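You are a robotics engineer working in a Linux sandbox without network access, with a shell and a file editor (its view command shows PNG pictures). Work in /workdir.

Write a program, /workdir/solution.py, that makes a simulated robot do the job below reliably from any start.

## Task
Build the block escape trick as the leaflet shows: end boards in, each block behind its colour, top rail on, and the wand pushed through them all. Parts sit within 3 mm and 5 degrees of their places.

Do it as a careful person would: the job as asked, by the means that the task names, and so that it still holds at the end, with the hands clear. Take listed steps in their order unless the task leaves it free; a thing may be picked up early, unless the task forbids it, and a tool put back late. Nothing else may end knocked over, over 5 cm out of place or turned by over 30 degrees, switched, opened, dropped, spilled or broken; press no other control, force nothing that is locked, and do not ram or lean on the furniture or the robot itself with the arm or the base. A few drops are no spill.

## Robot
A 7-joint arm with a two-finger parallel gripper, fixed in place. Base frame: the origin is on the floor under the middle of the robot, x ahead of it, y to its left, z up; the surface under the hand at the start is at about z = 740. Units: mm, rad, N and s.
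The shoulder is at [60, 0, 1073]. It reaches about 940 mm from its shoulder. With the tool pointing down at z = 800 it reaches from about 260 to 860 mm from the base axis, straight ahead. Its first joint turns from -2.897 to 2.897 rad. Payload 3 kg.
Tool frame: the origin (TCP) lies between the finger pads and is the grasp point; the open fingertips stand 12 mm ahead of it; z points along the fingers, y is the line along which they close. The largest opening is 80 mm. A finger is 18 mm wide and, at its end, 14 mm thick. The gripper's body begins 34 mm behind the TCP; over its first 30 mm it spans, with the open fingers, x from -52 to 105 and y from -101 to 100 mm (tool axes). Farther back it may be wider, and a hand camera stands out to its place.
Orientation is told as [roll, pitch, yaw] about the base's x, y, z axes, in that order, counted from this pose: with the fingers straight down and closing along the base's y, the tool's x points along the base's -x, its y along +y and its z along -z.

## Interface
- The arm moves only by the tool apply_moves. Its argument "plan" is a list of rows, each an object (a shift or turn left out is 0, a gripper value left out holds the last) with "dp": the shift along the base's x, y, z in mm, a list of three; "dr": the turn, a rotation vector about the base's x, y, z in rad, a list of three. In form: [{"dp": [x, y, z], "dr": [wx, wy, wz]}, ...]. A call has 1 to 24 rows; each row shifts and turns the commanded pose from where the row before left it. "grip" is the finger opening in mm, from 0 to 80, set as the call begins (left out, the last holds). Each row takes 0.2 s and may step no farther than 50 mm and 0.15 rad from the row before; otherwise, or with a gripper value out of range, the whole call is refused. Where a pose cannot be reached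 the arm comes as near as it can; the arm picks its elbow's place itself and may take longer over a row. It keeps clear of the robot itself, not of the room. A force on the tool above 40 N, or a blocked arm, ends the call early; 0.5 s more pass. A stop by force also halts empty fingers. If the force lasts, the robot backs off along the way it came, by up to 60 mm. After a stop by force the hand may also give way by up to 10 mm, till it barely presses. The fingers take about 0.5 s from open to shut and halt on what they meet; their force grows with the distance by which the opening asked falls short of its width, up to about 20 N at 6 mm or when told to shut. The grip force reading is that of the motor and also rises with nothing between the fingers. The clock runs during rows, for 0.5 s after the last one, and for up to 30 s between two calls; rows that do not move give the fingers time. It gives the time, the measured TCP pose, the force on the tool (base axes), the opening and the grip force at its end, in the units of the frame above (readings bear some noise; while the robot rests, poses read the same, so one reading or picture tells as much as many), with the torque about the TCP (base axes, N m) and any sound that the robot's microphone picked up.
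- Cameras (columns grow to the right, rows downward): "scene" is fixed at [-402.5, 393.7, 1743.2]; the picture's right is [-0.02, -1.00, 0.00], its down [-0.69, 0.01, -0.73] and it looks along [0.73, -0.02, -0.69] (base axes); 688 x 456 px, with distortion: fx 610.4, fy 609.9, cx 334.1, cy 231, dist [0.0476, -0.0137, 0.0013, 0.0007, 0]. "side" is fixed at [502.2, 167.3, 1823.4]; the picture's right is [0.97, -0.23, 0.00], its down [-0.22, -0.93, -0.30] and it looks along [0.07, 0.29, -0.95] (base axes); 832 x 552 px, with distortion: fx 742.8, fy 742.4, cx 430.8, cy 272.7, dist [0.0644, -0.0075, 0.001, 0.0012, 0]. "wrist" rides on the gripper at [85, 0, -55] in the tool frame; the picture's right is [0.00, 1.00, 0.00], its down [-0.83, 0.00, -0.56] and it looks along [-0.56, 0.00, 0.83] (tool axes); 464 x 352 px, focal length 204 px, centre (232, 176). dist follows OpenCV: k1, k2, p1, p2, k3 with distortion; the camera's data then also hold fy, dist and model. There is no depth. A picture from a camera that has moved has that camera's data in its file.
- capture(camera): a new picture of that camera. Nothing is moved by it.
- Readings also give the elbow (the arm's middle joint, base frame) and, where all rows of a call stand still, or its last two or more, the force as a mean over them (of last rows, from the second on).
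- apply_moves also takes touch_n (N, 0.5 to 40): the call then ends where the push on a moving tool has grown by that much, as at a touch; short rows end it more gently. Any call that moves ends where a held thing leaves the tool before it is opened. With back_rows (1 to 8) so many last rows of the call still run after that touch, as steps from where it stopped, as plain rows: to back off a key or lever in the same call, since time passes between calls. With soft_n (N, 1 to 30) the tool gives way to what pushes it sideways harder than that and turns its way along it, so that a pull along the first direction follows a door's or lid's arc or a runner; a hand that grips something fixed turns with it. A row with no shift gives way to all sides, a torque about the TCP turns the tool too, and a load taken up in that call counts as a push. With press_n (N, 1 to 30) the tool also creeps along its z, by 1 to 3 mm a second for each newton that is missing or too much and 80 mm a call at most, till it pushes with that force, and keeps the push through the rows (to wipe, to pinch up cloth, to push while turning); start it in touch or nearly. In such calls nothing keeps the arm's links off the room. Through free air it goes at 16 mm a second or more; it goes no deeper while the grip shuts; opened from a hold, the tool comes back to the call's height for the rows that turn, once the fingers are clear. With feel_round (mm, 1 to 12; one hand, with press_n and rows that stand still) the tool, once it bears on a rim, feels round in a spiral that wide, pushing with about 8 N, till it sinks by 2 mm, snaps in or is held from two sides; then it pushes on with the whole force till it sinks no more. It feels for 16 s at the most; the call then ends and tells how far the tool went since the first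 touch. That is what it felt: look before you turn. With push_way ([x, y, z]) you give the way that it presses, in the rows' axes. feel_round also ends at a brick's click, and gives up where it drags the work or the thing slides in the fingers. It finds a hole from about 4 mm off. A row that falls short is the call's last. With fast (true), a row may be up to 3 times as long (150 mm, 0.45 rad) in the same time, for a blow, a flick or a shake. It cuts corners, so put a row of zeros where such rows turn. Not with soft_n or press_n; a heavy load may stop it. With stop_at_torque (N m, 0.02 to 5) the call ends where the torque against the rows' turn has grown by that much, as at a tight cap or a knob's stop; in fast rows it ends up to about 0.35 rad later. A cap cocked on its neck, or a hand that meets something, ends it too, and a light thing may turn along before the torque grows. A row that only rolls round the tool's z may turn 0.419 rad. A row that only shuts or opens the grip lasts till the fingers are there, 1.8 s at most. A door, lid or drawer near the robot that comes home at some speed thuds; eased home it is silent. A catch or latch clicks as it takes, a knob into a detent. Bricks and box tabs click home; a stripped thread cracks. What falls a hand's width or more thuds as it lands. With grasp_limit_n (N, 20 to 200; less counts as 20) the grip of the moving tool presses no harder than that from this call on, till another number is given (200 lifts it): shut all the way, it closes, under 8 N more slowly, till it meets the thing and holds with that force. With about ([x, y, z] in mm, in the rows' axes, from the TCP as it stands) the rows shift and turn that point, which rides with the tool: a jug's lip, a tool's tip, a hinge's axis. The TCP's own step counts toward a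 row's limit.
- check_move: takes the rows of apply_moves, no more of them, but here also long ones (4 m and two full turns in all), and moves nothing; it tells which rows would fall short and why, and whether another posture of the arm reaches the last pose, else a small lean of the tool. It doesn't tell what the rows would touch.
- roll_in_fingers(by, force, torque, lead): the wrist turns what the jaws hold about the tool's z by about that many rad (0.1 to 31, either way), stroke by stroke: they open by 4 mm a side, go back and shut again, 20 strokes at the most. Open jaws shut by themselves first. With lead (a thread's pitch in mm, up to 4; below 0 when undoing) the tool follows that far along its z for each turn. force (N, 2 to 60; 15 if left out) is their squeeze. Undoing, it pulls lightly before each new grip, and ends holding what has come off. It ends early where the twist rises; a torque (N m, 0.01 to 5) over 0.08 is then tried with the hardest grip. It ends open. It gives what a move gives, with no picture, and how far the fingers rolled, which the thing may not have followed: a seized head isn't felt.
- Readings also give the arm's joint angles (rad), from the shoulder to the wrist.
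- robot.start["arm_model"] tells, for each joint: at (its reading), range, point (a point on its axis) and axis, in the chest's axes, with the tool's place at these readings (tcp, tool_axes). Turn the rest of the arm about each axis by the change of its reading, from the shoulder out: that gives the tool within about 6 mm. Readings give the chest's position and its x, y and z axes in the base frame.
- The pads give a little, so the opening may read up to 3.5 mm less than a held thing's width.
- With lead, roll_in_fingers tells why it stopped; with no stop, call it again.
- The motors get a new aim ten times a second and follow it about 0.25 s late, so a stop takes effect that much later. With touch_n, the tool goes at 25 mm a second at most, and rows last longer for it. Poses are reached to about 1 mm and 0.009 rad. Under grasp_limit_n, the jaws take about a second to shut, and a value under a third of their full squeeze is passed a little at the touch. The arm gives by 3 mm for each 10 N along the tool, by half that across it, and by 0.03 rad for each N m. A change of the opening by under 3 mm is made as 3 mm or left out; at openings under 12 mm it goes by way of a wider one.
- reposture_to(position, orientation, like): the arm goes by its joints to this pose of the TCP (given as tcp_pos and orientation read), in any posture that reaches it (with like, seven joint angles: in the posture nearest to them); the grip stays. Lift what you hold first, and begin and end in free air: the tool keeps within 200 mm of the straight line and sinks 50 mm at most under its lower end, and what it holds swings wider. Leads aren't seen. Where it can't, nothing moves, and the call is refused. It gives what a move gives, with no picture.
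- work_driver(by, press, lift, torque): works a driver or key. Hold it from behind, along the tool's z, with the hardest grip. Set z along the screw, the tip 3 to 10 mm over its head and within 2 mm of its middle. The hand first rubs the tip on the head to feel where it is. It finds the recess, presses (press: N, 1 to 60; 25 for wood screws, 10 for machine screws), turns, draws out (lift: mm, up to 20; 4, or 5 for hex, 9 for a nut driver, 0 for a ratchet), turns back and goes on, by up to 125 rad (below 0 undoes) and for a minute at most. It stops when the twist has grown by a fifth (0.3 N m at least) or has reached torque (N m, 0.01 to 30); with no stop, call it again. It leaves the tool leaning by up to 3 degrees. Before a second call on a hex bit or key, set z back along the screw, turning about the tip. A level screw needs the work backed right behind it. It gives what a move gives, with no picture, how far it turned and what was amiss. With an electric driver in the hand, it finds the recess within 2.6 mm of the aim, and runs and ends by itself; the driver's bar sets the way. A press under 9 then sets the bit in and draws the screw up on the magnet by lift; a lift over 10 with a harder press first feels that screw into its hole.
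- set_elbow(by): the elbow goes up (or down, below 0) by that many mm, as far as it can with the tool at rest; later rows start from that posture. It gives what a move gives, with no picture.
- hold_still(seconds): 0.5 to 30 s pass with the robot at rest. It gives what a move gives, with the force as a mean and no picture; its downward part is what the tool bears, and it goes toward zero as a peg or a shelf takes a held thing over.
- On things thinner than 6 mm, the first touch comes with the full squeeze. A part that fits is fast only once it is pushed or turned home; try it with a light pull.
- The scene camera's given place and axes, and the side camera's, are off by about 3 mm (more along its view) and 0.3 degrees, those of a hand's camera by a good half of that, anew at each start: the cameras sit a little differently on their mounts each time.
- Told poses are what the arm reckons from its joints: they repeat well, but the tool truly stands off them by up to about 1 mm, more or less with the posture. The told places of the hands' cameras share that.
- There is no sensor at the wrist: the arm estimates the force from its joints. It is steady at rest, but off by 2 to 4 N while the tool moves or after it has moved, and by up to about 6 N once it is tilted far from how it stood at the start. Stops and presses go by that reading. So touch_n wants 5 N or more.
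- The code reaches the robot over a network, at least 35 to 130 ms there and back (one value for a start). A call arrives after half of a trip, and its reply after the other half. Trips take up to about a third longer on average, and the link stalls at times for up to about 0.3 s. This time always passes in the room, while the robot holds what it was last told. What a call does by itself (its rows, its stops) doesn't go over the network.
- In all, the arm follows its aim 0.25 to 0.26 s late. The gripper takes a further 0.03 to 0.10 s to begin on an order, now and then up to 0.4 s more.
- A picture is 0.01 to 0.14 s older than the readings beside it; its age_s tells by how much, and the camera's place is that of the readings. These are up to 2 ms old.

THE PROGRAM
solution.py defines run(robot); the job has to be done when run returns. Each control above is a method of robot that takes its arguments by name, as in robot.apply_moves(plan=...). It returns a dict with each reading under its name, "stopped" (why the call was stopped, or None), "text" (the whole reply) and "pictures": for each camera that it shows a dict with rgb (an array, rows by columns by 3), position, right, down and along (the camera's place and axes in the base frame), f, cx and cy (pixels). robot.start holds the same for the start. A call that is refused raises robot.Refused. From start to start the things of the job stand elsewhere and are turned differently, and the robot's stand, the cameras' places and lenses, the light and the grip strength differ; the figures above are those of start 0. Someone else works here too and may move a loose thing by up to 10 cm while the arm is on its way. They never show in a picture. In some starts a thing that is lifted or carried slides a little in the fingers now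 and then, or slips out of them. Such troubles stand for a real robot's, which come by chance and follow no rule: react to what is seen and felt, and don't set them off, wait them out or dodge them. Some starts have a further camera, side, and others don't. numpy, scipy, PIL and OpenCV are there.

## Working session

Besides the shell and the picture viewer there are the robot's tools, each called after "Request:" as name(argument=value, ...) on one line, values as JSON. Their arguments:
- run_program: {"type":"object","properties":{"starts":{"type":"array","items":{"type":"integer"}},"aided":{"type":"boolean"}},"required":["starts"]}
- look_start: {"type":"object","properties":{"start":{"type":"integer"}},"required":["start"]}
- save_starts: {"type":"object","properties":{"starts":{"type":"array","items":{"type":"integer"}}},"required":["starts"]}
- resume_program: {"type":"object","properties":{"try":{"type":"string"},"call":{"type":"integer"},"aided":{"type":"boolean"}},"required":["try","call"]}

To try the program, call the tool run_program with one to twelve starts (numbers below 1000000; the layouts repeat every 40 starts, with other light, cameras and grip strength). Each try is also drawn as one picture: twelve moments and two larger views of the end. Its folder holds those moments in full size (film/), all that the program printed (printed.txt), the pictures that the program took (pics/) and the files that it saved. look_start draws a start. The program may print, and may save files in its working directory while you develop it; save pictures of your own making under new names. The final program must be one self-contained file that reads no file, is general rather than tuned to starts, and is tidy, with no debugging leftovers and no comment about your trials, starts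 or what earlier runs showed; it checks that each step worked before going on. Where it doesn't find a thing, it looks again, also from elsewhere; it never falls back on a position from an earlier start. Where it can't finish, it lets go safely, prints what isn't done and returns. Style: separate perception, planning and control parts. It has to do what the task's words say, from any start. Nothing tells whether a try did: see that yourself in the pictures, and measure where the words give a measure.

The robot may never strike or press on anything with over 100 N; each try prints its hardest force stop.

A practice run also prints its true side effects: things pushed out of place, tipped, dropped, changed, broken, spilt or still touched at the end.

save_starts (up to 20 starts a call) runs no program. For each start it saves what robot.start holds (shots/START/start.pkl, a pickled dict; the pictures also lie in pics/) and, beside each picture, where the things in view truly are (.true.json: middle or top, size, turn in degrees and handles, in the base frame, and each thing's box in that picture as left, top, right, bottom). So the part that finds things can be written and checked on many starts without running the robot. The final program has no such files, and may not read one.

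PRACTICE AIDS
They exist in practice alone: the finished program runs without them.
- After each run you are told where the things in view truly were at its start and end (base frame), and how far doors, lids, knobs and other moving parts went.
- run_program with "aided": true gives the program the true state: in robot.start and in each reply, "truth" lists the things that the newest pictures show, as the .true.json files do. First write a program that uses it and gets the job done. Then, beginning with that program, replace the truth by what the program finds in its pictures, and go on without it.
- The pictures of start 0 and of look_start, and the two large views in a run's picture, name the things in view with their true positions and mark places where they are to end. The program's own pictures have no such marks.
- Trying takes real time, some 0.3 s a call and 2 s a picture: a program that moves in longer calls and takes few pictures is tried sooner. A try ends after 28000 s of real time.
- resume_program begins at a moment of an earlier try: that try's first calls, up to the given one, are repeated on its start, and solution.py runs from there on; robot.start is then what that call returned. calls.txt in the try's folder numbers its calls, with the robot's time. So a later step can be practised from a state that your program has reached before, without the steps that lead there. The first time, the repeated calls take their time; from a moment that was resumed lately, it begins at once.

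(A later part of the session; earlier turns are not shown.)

```bash
cd /workdir && ls && wc -l src/*.py && cat src/10_geometry.py src/15_shapes.py
```

```text
__pycache__
build.sh
dev
pics
runs
shots
solution.py
src
start0
tabl.py
v
  163 src/10_geometry.py
  209 src/15_shapes.py
  313 src/20_perception.py
  153 src/25_scene.py
  335 src/30_planning.py
 1173 total
"""Builds the block escape trick: end boards, blocks, top rail, wand.

Geometry    poses, boxes, and the shapes of the parts and of the hand
Perception  finds things in pictures and fits their shapes to the edges seen
Planning    chooses grasps, places, viewpoints and paths that are clear and within reach
Control     moves the arm, and runs and checks the steps of the job

Lengths are in mm, angles in rad; a pose is a 4 x 4 matrix in the base frame.
"""
import itertools
import time

import cv2
import numpy as np
from scipy.spatial.transform import Rotation


# ======================================================================================
# Geometry
# ======================================================================================

X, Y, Z = np.eye(3)
DEG = np.pi / 180
TABLE = 740.0


def unit(v):
    return v / np.maximum(np.linalg.norm(v, axis=-1, keepdims=True), 1e-9)


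def wrap(angle, period=2 * np.pi):
    return (angle + period / 2) % period - period / 2


def shift(x=0.0, y=0.0, z=0.0):
    pose = np.eye(4)
    pose[:3, 3] = x, y, z
    return pose


def turn(rotation_vector):
    pose = np.eye(4)
    pose[:3, :3] = cv2.Rodrigues(np.asarray(rotation_vector, float))[0]
    return pose


def upright(x, y, z, yaw):
    return shift(x, y, z) @ turn(Z * yaw)


def frame(x_axis, y_axis, z_axis, origin):
    pose = np.eye(4)
    pose[:3] = np.column_stack([x_axis, y_axis, z_axis, origin])
    return pose


def inverse(pose):
    return np.linalg.inv(pose)


def carry(pose, points):
    return np.asarray(points, float) @ pose[:3, :3].T + pose[:3, 3]


def yaw_of(pose):
    return np.arctan2(pose[1, 0], pose[0, 0])


def difference(start, end):
    """The shift and the rotation vector, in base axes, that lead from one pose to another."""
    return end[:3, 3] - start[:3, 3], Rotation.from_matrix(end[:3, :3] @ start[:3, :3].T).as_rotvec()


def displaced(pose, move, spin):
    """The pose, shifted and turned about its own origin."""
    result = turn(spin) @ pose
    result[:3, 3] = pose[:3, 3] + move
    return result


def apart(a, b):
    """The distance and the angle between two poses."""
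    move, spin = difference(a, b)
    return np.linalg.norm(move), np.linalg.norm(spin)


class Boxes:
    """A set of oriented boxes."""

    def __init__(self, poses=(), halves=()):
        self.poses = np.reshape(poses, (-1, 4, 4)).astype(float)
        self.halves = np.reshape(halves, (-1, 3)).astype(float)

    @staticmethod
    def spanning(*spans):
        """Boxes given as (x0, x1, y0, y1, z0, z1)."""
        spans = np.reshape(spans, (-1, 3, 2))
        return Boxes([shift(*s.mean(1)) for s in spans], np.ptp(spans, axis=2) / 2)

    def __add__(self, other):
        return Boxes(np.concatenate([self.poses, other.poses]), np.concatenate([self.halves, other.halves]))

    def at(self, pose):
        return Boxes(pose @ self.poses, self.halves)

    def grown(self, margin):
        return Boxes(self.poses, np.maximum(self.halves + margin, 0.01))

    def corners(self):
        signs = np.array(list(itertools.product((-1, 1), repeat=3)))
        local = signs * self.halves[:, None]
        return (local @ self.poses[:, :3, :3].transpose(0, 2, 1) + self.poses[:, None, :3, 3]).reshape(-1, 3)

    def hide(self, points, eye):
        """Which of the points cannot be seen from the eye."""
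        axes, centres = self.poses[:, :3, :3], self.poses[:, None, :3, 3]
        origin, ray = (points - centres) @ axes, (eye - points) @ axes
        ray[np.abs(ray) < 1e-9] = 1e-9
        a, b = (-self.halves[:, None] - origin) / ray, (self.halves[:, None] - origin) / ray
        enter, leave = np.minimum(a, b).max(2), np.maximum(a, b).min(2)
        return ((enter < leave) & (leave > 0) & (enter < 1)).any(0)

    def clearance(self, poses, others, far=30.0):
        """For these boxes at each of the poses, the gap to the others, up to far (separating axes)."""
        mine = np.reshape(poses, (-1, 1, 4, 4)) @ self.poses
        result = np.full(len(mine), far)
        offset = np.einsum('kji,nmkj->nmki', others.poses[:, :3, :3],
                           mine[:, :, None, :3, 3] - others.poses[:, :3, 3], optimize=True)
        outside = np.linalg.norm(np.maximum(np.abs(offset) - others.halves, 0), axis=-1)
        n, m, k = np.nonzero(outside - np.linalg.norm(self.halves, axis=1)[:, None] < far)
        if len(n):
            own = mine[n, m, :3, :3].transpose(0, 2, 1) @ others.poses[k, :3, :3]
            fixed = np.broadcast_to(np.eye(3), own.shape)
            axes = np.concatenate([own, fixed, unit(np.cross(own[:, :, None], fixed[:, None])).reshape(-1, 9, 3)], 1)
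            gaps = (np.abs(axes @ offset[n, m, k][..., None]) - np.abs(axes) @ others.halves[k][..., None]
                    - np.abs(axes @ own.transpose(0, 2, 1)) @ self.halves[m][..., None])[..., 0]
            gaps[np.linalg.norm(axes, axis=2) < 0.5] = -np.inf
            np.minimum.at(result, n, gaps.max(1))
        return result


# The hand, in the tool frame.
TOOL_DOWN = np.diag([-1.0, 1.0, -1.0, 1.0])
CAMERA_TILT = np.arcsin(0.563)
CAMERA_MOUNT = frame(Y, [-np.cos(CAMERA_TILT), 0, -np.sin(CAMERA_TILT)],
                     [-np.sin(CAMERA_TILT), 0, np.cos(CAMERA_TILT)], [85, 0, -55])
PALM = Boxes.spanning((-28, 28, -101, 101, -100, -36))
HAND_BODY = (PALM + Boxes.spanning((-52, 0, -40, 40, -100, -44), (28, 80, -15, 15, -110, -66),
                                   (-55, 55, -55, 55, -290, -100))
             + Boxes.spanning((-22, 22, -14, 14, -34, -5)).at(CAMERA_MOUNT))
MAX_GAP = 80.0


def fingers(gap):
    g = gap / 2
    one = Boxes.spanning((-9, 9, g, g + 14, -9, 12), (-10.5, 10.5, g + 2, g + 20, -19, -9),
                         (-10.5, 10.5, g + 5, g + 27, -36, -19))
    return one + one.at(turn(Z * np.pi))


def tool_pose(position, yaw, pitch=0.0, roll=0.0):
    """A pose of the tool; a pitch above 0 raises the camera's side."""
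    return shift(*position) @ turn(Z * yaw) @ turn(Y * pitch) @ turn(X * roll) @ TOOL_DOWN
# What a camera sees of a thing is told by samples: points on its edges, and spots of known colour.
# A sample has a worth where just one of its two faces is seen (outline), and one where both are (crease).
SAMPLE = np.dtype([('point', 'f4', 3), ('tangent', 'f4', 3), ('face', 'f4', 3), ('other', 'f4', 3),
                   ('radius', 'f4'), ('outline', 'f4'), ('crease', 'f4')])


def samples(points, tangent, face, other, radius=0.0, outline=1.0, crease=0.5):
    result = np.zeros(len(points), SAMPLE)
    result['point'] = points - radius * (np.asarray(face) + other)
    for key, value in zip(SAMPLE.names[1:], (tangent, face, other, radius, outline, crease)):
        result[key] = value
    return result


def line(start, end, step, *faces, **kind):
    count = max(2, round(np.linalg.norm(end - start) / step))
    shares = (np.arange(count)[:, None] + 0.7) / (count + 0.4)
    return samples(start + shares * (end - start), unit(end - start), *faces, **kind)


def ring(centre, face, radius, count, rounding=0.0):
    """A circle on a face or, with a rounding, the end of a rod."""
    angles = (np.arange(count)[:, None] + 0.5) * 2 * np.pi / count
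    out = np.cos(angles) * Y + np.sin(angles) * np.cross(face, Y)
    return samples(centre + radius * out, np.cross(face, out), face, out if rounding else face, rounding,
                   crease=0.0 if rounding else 1.0)


def rectangle(length, width, x=0.0):
    return np.array([(-1, -1), (1, -1), (1, 1), (-1, 1)]) * (length / 2, width / 2) + (x, 0)


def sides(polygon):
    """The sides of a polygon as (start, end, normal); the normals point out if it runs anticlockwise."""
    corners = np.column_stack([polygon, np.zeros(len(polygon))])
    return [(a, b, np.cross(unit(b - a), Z)) for a, b in zip(corners, np.roll(corners, -1, 0))]


def rim(polygon, z, step, face=Z, **kind):
    return np.concatenate([line(a + Z * z, b + Z * z, step, face, out, **kind) for a, b, out in sides(polygon)])


def border(polygon, z, step, face=Z):
    """A rim that counts only while its face is seen."""
    return np.concatenate([line(a + Z * z, b + Z * z, step, face, face, crease=1.0) for a, b, _ in sides(polygon)])


def prism(polygon, height, step, radius=1.0):
    walls = sides(polygon)
    edges = [rim(polygon, way * height / 2, step, way * Z, radius=radius) for way in (-1, 1)]
    for (_, corner, out), (_, _, next_out) in zip(walls, walls[1:] + walls[:1]):
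        convex = float(np.cross(out, next_out)[2] > 0)
        edges.append(line(corner - Z * height / 2, corner + Z * height / 2, step, out, next_out,
                          radius=radius * convex, outline=convex))
    return np.concatenate(edges)


def spots(xs, ys, zs, face=Z, worth=1.0):
    return samples(np.array(list(itertools.product(xs, ys, zs)), float), 0, face, face, crease=worth)


def halo(edges, distance):
    """Spots just outside the outline, where the thing's own colour speaks against it."""
    points = edges['point'] + distance * (edges['face'] + edges['other'])
    return samples(points, 0, edges['face'], edges['other'], outline=-1.0, crease=0.0)


def placed(group, pose):
    group = group.copy()
    group['point'] = carry(pose, group['point'])
    for key in ('tangent', 'face', 'other'):
        group[key] = group[key] @ pose[:3, :3].T
    return group


class Shape:
    """A kind of thing.

    solids bound it; edges and colours are its samples, and telling weighs the colours against the edges.
    It looks the same after half a turn about each of the flips, and lies still when turned by one of the rests.
    It is searched for on a grid of that step, and counts as seen from the least rating on.
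    """

    def __init__(self, solids, edges, colours, step, least, flips=(Z,), rests=(0 * Z,), telling=0.5):
        self.solids, self.step, self.least = solids, step, least
        self.edges = np.concatenate(edges)
        self.colours = {name: np.concatenate(groups) for name, groups in colours.items()}
        self.colour_worth = telling * len(self.edges) / sum(map(len, self.colours.values()))
        self.symmetries = [np.eye(4)] + [turn(axis * np.pi) for axis in flips]
        self.rests = [shift(z=-solids.at(turn(r)).corners()[:, 2].min()) @ turn(r) for r in rests]
        self.radius = np.linalg.norm(solids.corners(), axis=1).max()
        self.lookalikes = [np.eye(4)]

    def nearest(self, pose, other):
        """Of the poses that symmetry makes the same as this one, that which is turned most like the other."""
        return max((pose @ symmetry for symmetry in self.symmetries), key=lambda p: np.sum(p[:3, :3] * other[:3, :3]))

    def distance(self, pose, other):
        return apart(self.nearest(pose, other), other)


QUARTER = np.pi / 2
CUBE, BORE = 32.0, 16.0
POCKET_X = (np.arange(6) - 2.5) * 36
SLOT_X, DOT_Y, PLINTH_TOP = 117.5, -33.0, 15.0
BOARD_HOLE_Z, SHOULDER_Z = -4.0, 15.0
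WAND_END, WAND_RADIUS, WAND_BAND = 147.0, 6.0, 112.0


def block_shape(colour):
    edges = prism(rectangle(CUBE, CUBE), CUBE, 4)
    faces = [placed(spots((-10, 10), (-10, 10), [CUBE / 2]), turn(r * QUARTER)) for r in (0 * X, X, 2 * X, -X, Y, -Y)]
    shape = Shape(Boxes([shift()], [CUBE / 2] * 3),
                  [edges] + [ring(way * X * CUBE / 2, way * X, BORE / 2, 16) for way in (-1, 1)],
                  {colour: faces + [halo(edges[2::4], 6)]}, step=8, least=0.22,
                  flips=(X, Y, Z), rests=(0 * Z, Y * QUARTER), telling=2.5)
    shape.symmetries += [symmetry @ turn(X * QUARTER) for symmetry in shape.symmetries]
    shape.lookalikes += [turn(Y * QUARTER), turn(Z * QUARTER)]
    return shape


def board_shape():
    half = [(22, -28.5), (22, SHOULDER_Z), (10, SHOULDER_Z), (10, 28.5)]
    edges = placed(prism(np.array(half + [(-y, z) for y, z in half[::-1]]), 12, 4), frame(Y, Z, X, (0, 0, 0)))
    faces = [spots([0], (-16, 16), [SHOULDER_Z]), spots([0], (-5, 5), [28.5])]
    for way in (-1, 1):
        faces += [spots([6 * way], (-15, 15), (-20, -5, 9), way * X), spots([6 * way], [0], [20], way * X),
                  spots([0], [22 * way], (-18, -4, 9), way * Y)]
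    return Shape(Boxes.spanning((-6, 6, -22, 22, -28.5, SHOULDER_Z), (-6, 6, -10, 10, SHOULDER_Z, 28.5)),
                 [edges] + [ring(way * X * 6 + Z * BOARD_HOLE_Z, way * X, BORE / 2, 16) for way in (-1, 1)],
                 {'oak': faces}, step=5, least=0.15, rests=(0 * Z, Y * QUARTER, X * QUARTER), telling=0.3)


def rail_shape():
    edges = prism(rectangle(268, 38), 12, 7)
    mortises = [border(rectangle(14, 22, x), way * 6, 3, way * Z) for x in (-SLOT_X, SLOT_X) for way in (-1, 1)]
    along = np.linspace(-100, 100, 8)
    faces = [spots(along, (-10, 10), [6 * way], way * Z) for way in (-1, 1)]
    faces += [spots(along, [19 * way], [0], way * Y) for way in (-1, 1)]
    return Shape(Boxes.spanning((-134, 134, -19, 19, -6, 6)), [edges] + mortises,
                 {'teak': faces + [halo(edges[3::8], 7)]}, step=8, least=0.3, flips=(X, Y, Z), rests=(0 * Z, X * QUARTER))


def wand_shape():
    r = WAND_RADIUS
    edges = [line(r * (a + b) - X * (WAND_END - r), r * (a + b) + X * (WAND_END - r), 6, a, b, radius=r, crease=0.0)
             for a in (Y, -Y) for b in (Z, -Z)]
    for way in (-1, 1):
        band = ring(way * X * WAND_BAND, X, r, 16)
        band['face'] = band['other'] = unit(band['point'] * (0, 1, 1))
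        edges += [band, ring(way * X * WAND_END, way * X, r, 16, rounding=4.7)]

    def core(xs, ys=(0,), worth=1.0):
        return [spots(xs, ys, [0], way * Z, worth) for way in (-1, 1)]

    tips = (-140, -130, -120, 120, 130, 140)
    colours = {'black': core(np.linspace(-100, 100, 16)), 'white': core(tips, worth=3) + core(tips[1::3], (-16, 16), -2)}
    shape = Shape(Boxes.spanning((-WAND_END, WAND_END, -r, r, -r, r)), edges, colours, step=7, least=0.22)
    shape.symmetries = [flip @ turn(X * roll * DEG) for flip in shape.symmetries for roll in range(0, 360, 10)]
    return shape


def plinth_shape():
    top = rim(rectangle(274, 94), PLINTH_TOP, 10, radius=1.6)
    edges = [top, rim(rectangle(214.6, 34.6)[::-1], PLINTH_TOP, 9, radius=1.0)]
    edges += [rim(rectangle(14.6, 46.6, x)[::-1], PLINTH_TOP, 5, radius=1.0) for x in (-SLOT_X, SLOT_X)]
    edges += [ring(np.array([x, DOT_Y, PLINTH_TOP + 0.2]), Z, 7.9, 14) for x in POCKET_X]
    wood = [spots(np.linspace(-125, 125, 8), [33], [PLINTH_TOP]), spots((-122, 122), [-35], [PLINTH_TOP]),
            spots(POCKET_X, [0], [PLINTH_TOP]), halo(top[2::5], 14)]
    return Shape(Boxes.spanning((-140, 140, -50, 50, -15, PLINTH_TOP)), edges,
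                 {'walnut': wood, 'vivid': [spots(POCKET_X, [DOT_Y], [PLINTH_TOP], worth=3.0)]},
                 step=16, least=0.3, flips=())


def tray_shape(length, width, felt, *fittings):
    """A shallow tray; its origin is on the table."""
    x, y, wall, height = length / 2, width / 2, 6, 12.5
    solids = Boxes.spanning((-x, x, -y, y, 0, 6), (-x, wall - x, -y, y, 0, height), (x - wall, x, -y, y, 0, height),
                            (-x, x, -y, wall - y, 0, height), (-x, x, y - wall, y, 0, height), *fittings)
    outer = rim(rectangle(length, width), height, 12)
    floor = spots(np.linspace(18 - x, x - 18, 6), np.linspace(15 - y, y - 15, 5), [6])
    return Shape(solids, [outer, border(rectangle(length - 2 * wall, width - 2 * wall), height, 12)],
                 {felt: [floor, halo(outer[1::4], 8)]}, step=20, least=0.25)


def basket_shape():
    """The washing basket with its load; its origin is on the table."""
    outer = rim(rectangle(300, 230), 85, 14)
    outer = outer[(np.abs(outer['point'][:, :2]) < (125, 90)).any(1)]
    lip = halo(outer[::2], -5)
    return Shape(Boxes.spanning((-150, 150, -115, 115, 0, 85), (-130, 130, -95, 95, 85, 148)), [outer],
                 {'grey': [samples(lip['point'] + 5 * Z, 0, Z, Z, crease=1.0), halo(outer[1::3], 12)],
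                  'red': [spots((-50, 0, 50), (-35, 35), [70])]}, step=30, least=0.35)


def leaflet_shape():
    """The leaflet on its stand; its origin is on the table, under the middle of its lower edge."""
    sheet = turn(X * 63 * DEG) @ shift(y=148.5)
    outer = rim(rectangle(420, 297), 0, 16)
    paper = [spots(np.linspace(-195, 195, 7), np.linspace(-135, 135, 6), [0]), halo(outer[2::4], 18)]
    return Shape(Boxes.spanning((-210, 210, -148.5, 148.5, -3, 0)).at(sheet) + Boxes.spanning((-210, 210, 70, 193, 0, 135)),
                 [placed(outer, sheet)], {'white': [placed(group, sheet) for group in paper]}, step=40, least=0.4, flips=())


BLOCKS = {colour: block_shape(colour) for colour in ('yellow', 'red', 'green', 'blue', 'orange', 'purple')}
BOARD, RAIL, WAND, PLINTH = board_shape(), rail_shape(), wand_shape(), plinth_shape()
BLOCK_TRAY = tray_shape(220, 215, 'grey')
WAND_TRAY = tray_shape(320, 115, 'baize', (-91, -79, -45, 45, 6, 16), (79, 91, -45, 45, 6, 16))
BASKET, LEAFLET = basket_shape(), leaflet_shape()
```

```bash
cd /workdir && cat src/20_perception.py
```

```text
# ======================================================================================
# Perception
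# ======================================================================================

LINEAR = ((np.arange(256) / 255) ** 2.2).astype(np.float32)
DARKEST = 0.004
OAK = np.array([1.48, 1.0, 0.49], np.float32)

# Colour in white light; how far glare may fade it; its spread; its least and greatest log brightness.
PALETTE = {
    'yellow': ((4.0, 2.8, 0.1), 0.6, 0.04, -3, 9),
    'red': ((2.5, 0.12, 0.15), 0.4, 0.05, -4, 9),
    'green': ((0.12, 1.1, 0.3), 0.55, 0.05, -2.2, 9),
    'blue': ((0.1, 0.5, 3.0), 0.4, 0.06, -3.5, 9),
    'orange': ((3.3, 0.75, 0.06), 0.7, 0.04, -3, 9),
    'purple': ((0.7, 0.25, 1.7), 0.4, 0.05, -3.5, 9),
    'oak': ((1.6, 1.0, 0.42), 0.7, 0.035, -2.5, 9),
    'teak': ((0.8, 0.39, 0.12), 0.9, 0.03, -2.5, 0.7),
    'walnut': ((0.5, 0.23, 0.13), 0.2, 0.035, -3.5, -0.5),
    'baize': ((0.015, 0.06, 0.04), 0.3, 0.05, -9, -1.4),
    'black': ((1.0, 1.0, 1.0), 1.0, 0.05, -9, -1.3),
    'grey': ((1.2, 1.1, 0.9), 0.0, 0.03, -1.8, 9),
    'white': ((1.1, 1.05, 0.95), 0.0, 0.035, -0.3, 9),
}


def pick(image, pixels, outside=cv2.BORDER_REPLICATE):
    """The values of an image at these pixels, which have any shape (..., 2)."""
    flat = np.asarray(pixels, np.float32).reshape(-1, 2)
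    padded = np.concatenate([flat, np.zeros((1024 - len(flat) % 1024, 2), np.float32)]).reshape(-1, 1024, 2)
    values = cv2.remap(image, padded, None, cv2.INTER_LINEAR, borderMode=outside)
    return values.reshape((-1,) + image.shape[2:])[:len(flat)].reshape(pixels.shape[:-1] + image.shape[2:])


def blurred(image, sigma):
    return cv2.GaussianBlur(image, (0, 0), sigma)


def chroma(light):
    """Hue and saturation as a point of a plane that has white at its origin."""
    roots = np.sqrt(np.asarray(light, np.float32))
    return roots / roots.sum(-1, keepdims=True) @ np.array([[0.866, 0.5], [-0.866, 0.5], [0, -1]], np.float32)


def colour_cast(views):
    """The colour of the light, from the table, which is the commonest warm colour in the pictures."""
    light = np.concatenate([view.light[20:220:3, 100:360:3].reshape(-1, 3) for view in views]) + 0.1 * DARKEST
    warmth = np.log(light[:, 1] / light[:, 2])
    table = light[warmth > np.percentile(warmth, 85) - 0.3]
    return np.median(table / table[:, 1:2], axis=0) / OAK


class View:
    """A picture of the hand's camera, with the places of the camera and of the hand."""

    def __init__(self, picture, tool, gap, mount, cast=1.0):
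        axes = np.column_stack([picture[key] for key in ('right', 'down', 'along')])
        self.told = frame(*Rotation.from_matrix(axes).as_matrix().T, picture['position'])
        self.pose = self.told @ mount
        self.tool, self.cast = tool, cast
        self.focal = picture['f']
        self.centre = np.array([picture['cx'], picture['cy']]) - 0.5
        self.light = LINEAR[picture['rgb']]
        self.size = np.array(self.light.shape[1::-1])
        self.hand = (fingers(gap) + PALM).at(tool)
        self.free = self.beside_hand()
        self.level = np.median(self.light[self.free > 0].mean(1))
        self.maps = {}

    @property
    def eye(self):
        return self.pose[:3, 3]

    def pixels(self, seen):
        """The pixels of points that are given in the camera's frame."""
        return seen[..., :2] * (self.focal / np.maximum(seen[..., 2:], 1)) + self.centre.astype(seen.dtype)

    def project(self, points):
        return self.pixels(carry(inverse(self.pose), points))

    def frames(self, pixels, margin=3):
        return ((pixels > margin) & (pixels < self.size - 1 - margin)).all(-1)

    def beside_hand(self):
        free = np.ones(self.light.shape[:2], np.float32)
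        for corners in self.project(self.hand.grown(1.0).corners()).reshape(-1, 8, 2):
            cv2.fillConvexPoly(free, cv2.convexHull(np.round(corners).astype(np.int32)), 0)
        return free

    def likeness(self, colour):
        """How well each pixel has that colour, from 0 to 1."""
        if colour == 'vivid':
            return np.max([self.likeness(name) for name in BLOCKS], axis=0)
        if colour not in self.maps:
            if 'chroma' not in self.maps:
                light = blurred(self.light, 0.8) / np.float32(self.cast * self.level) + 0.01
                self.maps['chroma'] = chroma(light), np.log(light.mean(2))
            hue, brightness = self.maps['chroma']
            light, fade, spread, low, high = PALETTE[colour]
            own = chroma(light)
            miss = hue - np.clip(hue @ own / (own @ own + 1e-9), fade, 1.1)[..., None] * own
            beyond = brightness - np.clip(brightness, low, high)
            self.maps[colour] = np.exp(-0.5 * ((miss ** 2).sum(2) / spread ** 2 + (beyond / 0.3) ** 2))
        return self.maps[colour]

    def evidence(self, colour, sigma):
        """A blurred map of a colour or, without one, of the edges' doubled angle; then whether it is in sight."""
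        sigma = 2 ** (round(2 * np.log2(np.clip(sigma, 0.7, 16))) / 2)
        if (colour, sigma) not in self.maps:
            if colour:
                layers = [blurred(self.likeness(colour), sigma)]
            else:
                smooth = np.log(blurred(self.light, sigma) + DARKEST)
                dx, dy = (cv2.Sobel(smooth, -1, k, 1 - k, scale=(sigma + 0.5) / 8) for k in (1, 0))
                xx, xy, yy = (dx * dx).sum(2), (dx * dy).sum(2), (dy * dy).sum(2)
                layers = [layer / (xx + yy + 0.15 ** 2) for layer in (yy - xx, -2 * xy)]
            self.maps[colour, sigma] = np.dstack(layers + [np.ones_like(self.free)]) * self.free[..., None]
        return self.maps[colour, sigma]


def worth_of(group, eyes):
    """The worth of the samples as seen from these eyes, which are given in the same frame."""
    a, b = (eyes @ group[key].T - (group['point'] * group[key]).sum(1) for key in ('face', 'other'))
    squareness = np.minimum(a, b) / np.linalg.norm(eyes, axis=1, keepdims=True)
    return np.clip(4 * squareness - 0.6, 0, 1) * group['crease'] + (a * b < 0) * group['outline']


def rate(shape, poses, views, blur, thin=1, blockers=Boxes()):
    """For each pose: how much the pictures speak for the shape there, and the worth of the samples in sight."""
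    gain, sight = np.zeros((2, len(poses)))
    for view in views:
        seen = (inverse(view.pose) @ poses).astype(np.float32)
        depth = seen[:, 2, 3]
        margin = -shape.radius * view.focal / np.maximum(depth, 1)[:, None]
        chosen = np.nonzero((depth > 0) & view.frames(view.pixels(seen[:, :3, 3]), margin))[0]
        for part in np.array_split(chosen, len(chosen) // 4000 + 1) if len(chosen) else ():
            axes, centres = seen[part, :3, :3], seen[part, None, :3, 3]
            eyes = -(centres @ axes)[:, 0]
            sigma = blur * view.focal / max(np.median(depth[chosen]), 60)
            for colour, group in [(None, shape.edges[::thin]), *shape.colours.items()]:
                points = group['point'] @ axes.transpose(0, 2, 1) + centres
                worth = worth_of(group, eyes) * ~blockers.hide(carry(poses[0], group['point']), view.eye)
                if colour:
                    found = pick(view.evidence(colour, 0.7 * sigma), view.pixels(points), cv2.BORDER_CONSTANT)
                    value = found[..., 0] - (0.7 if colour == 'oak' else 0.35) * (worth > 0) * found[..., 1]
                    worth = worth * shape.colour_worth
                else:
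                    run = group['tangent'] @ axes.transpose(0, 2, 1)
                    u, v = (run[..., k] * points[..., 2] - points[..., k] * run[..., 2] for k in (0, 1))
                    size = u * u + v * v + 1e-6
                    out = group['radius'][:, None] * unit(group['face'] + group['other']) @ axes.transpose(0, 2, 1)
                    found = pick(view.evidence(None, sigma), view.pixels(points + out), cv2.BORDER_CONSTANT)
                    value = ((u * u - v * v) * found[..., 0] + 2 * u * v * found[..., 1]) / size - 0.2 * found[..., 2]
                    worth = worth * thin
                gain[part] += (worth * value).sum(1)
                sight[part] += (np.maximum(worth, 0) * found[..., -1]).sum(1)
    return gain, sight


def spun(poses, moves, angles, axis=Z):
    """Each pose with each pair of a shift and a turn about its own origin, as an array (poses, pairs, 4, 4)."""
    result = np.repeat(poses[:, None], len(moves), axis=1)
    result[..., :3, :3] = Rotation.from_rotvec(np.outer(angles, axis)).as_matrix() @ result[..., :3, :3]
    result[..., :3, 3] += moves
    return result


def resting_poses(shape, places, step, rests):
    """Ways for the shape to lie on the table at these places, turned in steps that move its corners by about step."""
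    poses = []
    for rest in rests:
        halves = shape.distance(rest, turn(Z * np.pi) @ rest)[1] < 0.1
        period = np.pi if halves else 2 * np.pi
        angles = np.linspace(0, period, int(period * max(shape.radius / step, 3)) + 1, endpoint=False)
        moves = np.column_stack([places, np.full(len(places), TABLE)])
        poses.append(spun(spun(rest[None], np.zeros((len(angles), 3)), angles)[0], moves, np.zeros(len(moves))))
    return np.concatenate([p.reshape(-1, 4, 4) for p in poses])


def disc(centre, radius, step):
    grid = np.mgrid[-radius:radius + 0.1:step, -radius:radius + 0.1:step].reshape(2, -1).T
    return grid[np.linalg.norm(grid, axis=1) <= radius + 0.1] + centre[:2]


class Ground:
    """The height of the table, or of what stands on it, at each place."""
    CELL, EXTENT = 2.0, 1200.0

    def __init__(self, boxes=Boxes()):
        self.heights = np.full([int(2 * self.EXTENT / self.CELL)] * 2, TABLE, np.float32)
        for corners in sorted(boxes.corners().reshape(-1, 8, 3), key=lambda c: c[:, 2].max()):
            cv2.fillConvexPoly(self.heights, cv2.convexHull(self.cells(corners)), corners[:, 2].max())

    def cells(self, points):
        return np.clip(np.round((points[..., :2] + self.EXTENT) / self.CELL), 0, len(self.heights) - 1).astype(np.int32)

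    def settle(self, shape, poses):
        """The poses, raised or lowered till the shape lies on the ground; long things bridge the gaps."""
        reach = max(shape.solids.halves[0, 0] - 20, 0)
        cells = self.cells(poses[..., None, :3, 3] + np.arange(-reach, reach + 1, 9)[:, None] * poses[..., None, :3, 0])
        below = (poses[..., 2, :3] @ shape.solids.corners().T).min(-1)
        poses[..., 2, 3] = self.heights[cells[..., 1], cells[..., 0]].max(-1) - below
        return poses


def search(shape, poses, step, views, count=60, ground=None, axes=np.eye(3), blockers=Boxes()):
    """The best few of these poses, each improved by ever finer steps in the plane of the first two axes."""
    gain, _ = rate(shape, poses, views, 0.5 * step, 1 + len(shape.edges) // 70, blockers)
    order, best = np.argsort(-gain)[:3000], []
    while len(order) and len(best) < count:
        best.append(poses[order[0]])
        change = poses[order] - best[-1]
        unlike = np.abs(change[:, :3, 3]).max(1) + shape.radius * np.abs(change[:, :3, :3]).max((1, 2))
        order = order[unlike > 2 * step]
    best = np.array(best)
    moves = np.array(list(itertools.product((0, -1, 1), repeat=3)), float)
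    while step > 0.7:
        step *= 0.7
        tried = spun(best, step * moves[:, :2] @ axes[:, :2].T, step * moves[:, 2] / shape.radius, axes[:, 2])
        if ground:
            ground.settle(shape, tried)
        gain = rate(shape, tried.reshape(-1, 4, 4), views, 0.5 * step, 2, blockers)[0].reshape(len(best), -1)
        order = np.argsort(-gain.max(1))[:max(4, 2 * len(best) // 3)]
        best = tried[order, gain.argmax(1)[order]]
    return best


class Contour:
    """The edges that a shape at a pose shows in a view, and the edges of the picture near them."""

    def __init__(self, shape, pose, view, blockers, reach):
        edges = placed(shape.edges, pose)
        ray = unit(view.eye - edges['point'])
        facing = np.stack([(ray * edges[key]).sum(1) for key in ('face', 'other')])
        both = facing.min(0) > 0.03
        worth = np.where(both, edges['crease'], edges['outline']) * (facing.max(0) > 0.1)
        out = edges['face'] + edges['other']
        across = unit(np.cross(ray, edges['tangent']))
        across *= np.where((across * out).sum(1, keepdims=True) < 0, -1, 1)
        points = edges['point'] + edges['radius'][:, None] * np.where(both[:, None], unit(out), across)
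        pixels = view.project(points)
        tangents = view.project(points + edges['tangent']) - pixels
        distance = np.linalg.norm(points - view.eye, axis=1)
        keep = (worth > 0) & view.frames(pixels) & (np.linalg.norm(tangents, axis=1) * distance > 0.25 * view.focal)
        keep &= ~(blockers + view.hand.grown(0.7)).hide(points + ray * 1.5, view.eye)
        if len(shape.solids.poses) > 1:
            keep &= ~shape.solids.at(pose).grown(-0.6).hide(points, view.eye)
        self.view, self.index = view, np.nonzero(keep)[0]
        self.points, self.pixels, self.worth = points[keep], pixels[keep], worth[keep]
        self.tangents = unit(tangents[keep])
        self.normals = self.tangents @ np.array([[0, 1], [-1, 0]])
        self.offsets, self.strengths = self.steps_across(reach)

    def steps_across(self, reach):
        """How far from each sample the picture has steps of colour (in pixels), and how clear they are."""
        span = np.arange(-reach - 1.5, reach + 1.51, 0.5)
        grid = self.pixels[:, None] + span[:, None] * self.normals[:, None]
        profile = sum(pick(self.view.light, grid + k * self.tangents[:, None]) for k in (-1.3, 0, 1.3)) / 3
        level = profile.mean(1, keepdims=True) + DARKEST
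        slope = np.linalg.norm((profile[:, 4:] - profile[:, :-4] + profile[:, 3:-1] - profile[:, 1:-3]) / level, axis=2)
        before, peak, after = slope[:, :-2], slope[:, 1:-1], slope[:, 2:]
        offsets = span[3:-3] + np.clip(0.25 * (after - before) / np.maximum(2 * peak - before - after, 1e-6), -0.3, 0.3)
        return offsets, (peak >= before) * (peak > after) * peak ** 2 / (peak ** 2 + 0.6 ** 2)

    def slopes(self, origin):
        """How the samples move along their normals as the thing moves, and as the camera does."""
        axes = self.view.pose[:3, :3]
        seen = (self.points - self.view.eye) @ axes
        depthwise = -(self.normals * seen[:, :2]).sum(1) / seen[:, 2]
        own = np.column_stack([self.normals, depthwise]) * self.view.focal / seen[:, 2:]
        base = own @ axes.T
        return np.hstack([base, np.cross(self.points - origin, base), -own, -np.cross(seen, own)])


def slack(shifts, turns, axes=np.eye(3)):
    """The stiffness that holds a pose to within so many mm along, and degrees about, the axes."""
    both = np.kron(np.eye(2), axes)
    return both @ np.diag(np.concatenate([shifts, np.multiply(turns, DEG)]) ** -2.0) @ both.T


RESTING = slack((10, 10, 1), (0.3, 0.3, 10))
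ASKEW = slack((10, 10, 6), (15, 15, 10))
RIGID = slack([1e-3] * 3, [1e-4] * 3)


class Fit:
    """The pose of a shape that lays its edges on those of the pictures; the camera's mount may give too."""

    def __init__(self, shape, start, views, stiffness=RESTING, blockers=Boxes(), blur=2.0, mount=RIGID):
        self.pose, self.mount = start, np.zeros(6)
        prior = np.block([[stiffness, np.zeros((6, 6))], [np.zeros((6, 6)), mount]])
        for width in np.geomspace(blur, 0.6, 4 + round(blur)):
            contours = [Contour(shape, self.pose, view, blockers, np.ceil(2.5 * width + 0.5)) for view in views]
            slopes = np.concatenate([c.slopes(self.pose[:3, 3]) for c in contours])
            offsets, strengths, worth = (np.concatenate([getattr(c, key) for c in contours])
                                         for key in ('offsets', 'strengths', 'worth'))
            so_far = np.concatenate([*difference(start, self.pose), self.mount])
            step = np.zeros(12)
            for _ in range(5):
                chance = strengths * np.exp(-0.5 * ((offsets - (slopes @ step)[:, None]) / width) ** 2)
                found = chance.sum(1)
                aims = (chance * offsets).sum(1) / (found + 1e-9)
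                weights = worth * found / (found + 0.3) / max(width, 1.0) ** 2
                information = (slopes.T * weights) @ slopes + prior
                step = np.linalg.solve(information, slopes.T @ (weights * aims) - prior @ so_far)
            self.pose = displaced(self.pose, step[:3], step[3:6])
            self.mount += step[6:]
            for view in views:
                view.pose = view.pose @ shift(*step[6:9]) @ turn(step[9:])
        self.contours, self.misses, self.weights = contours, aims - slopes @ step, weights
        self.seen = worth.sum()
        self.match = (worth * np.minimum(found, 1)).sum() / max(self.seen, 1e-9)
        self.spread = np.sqrt(np.diag(np.linalg.inv(information)))[:6]
```

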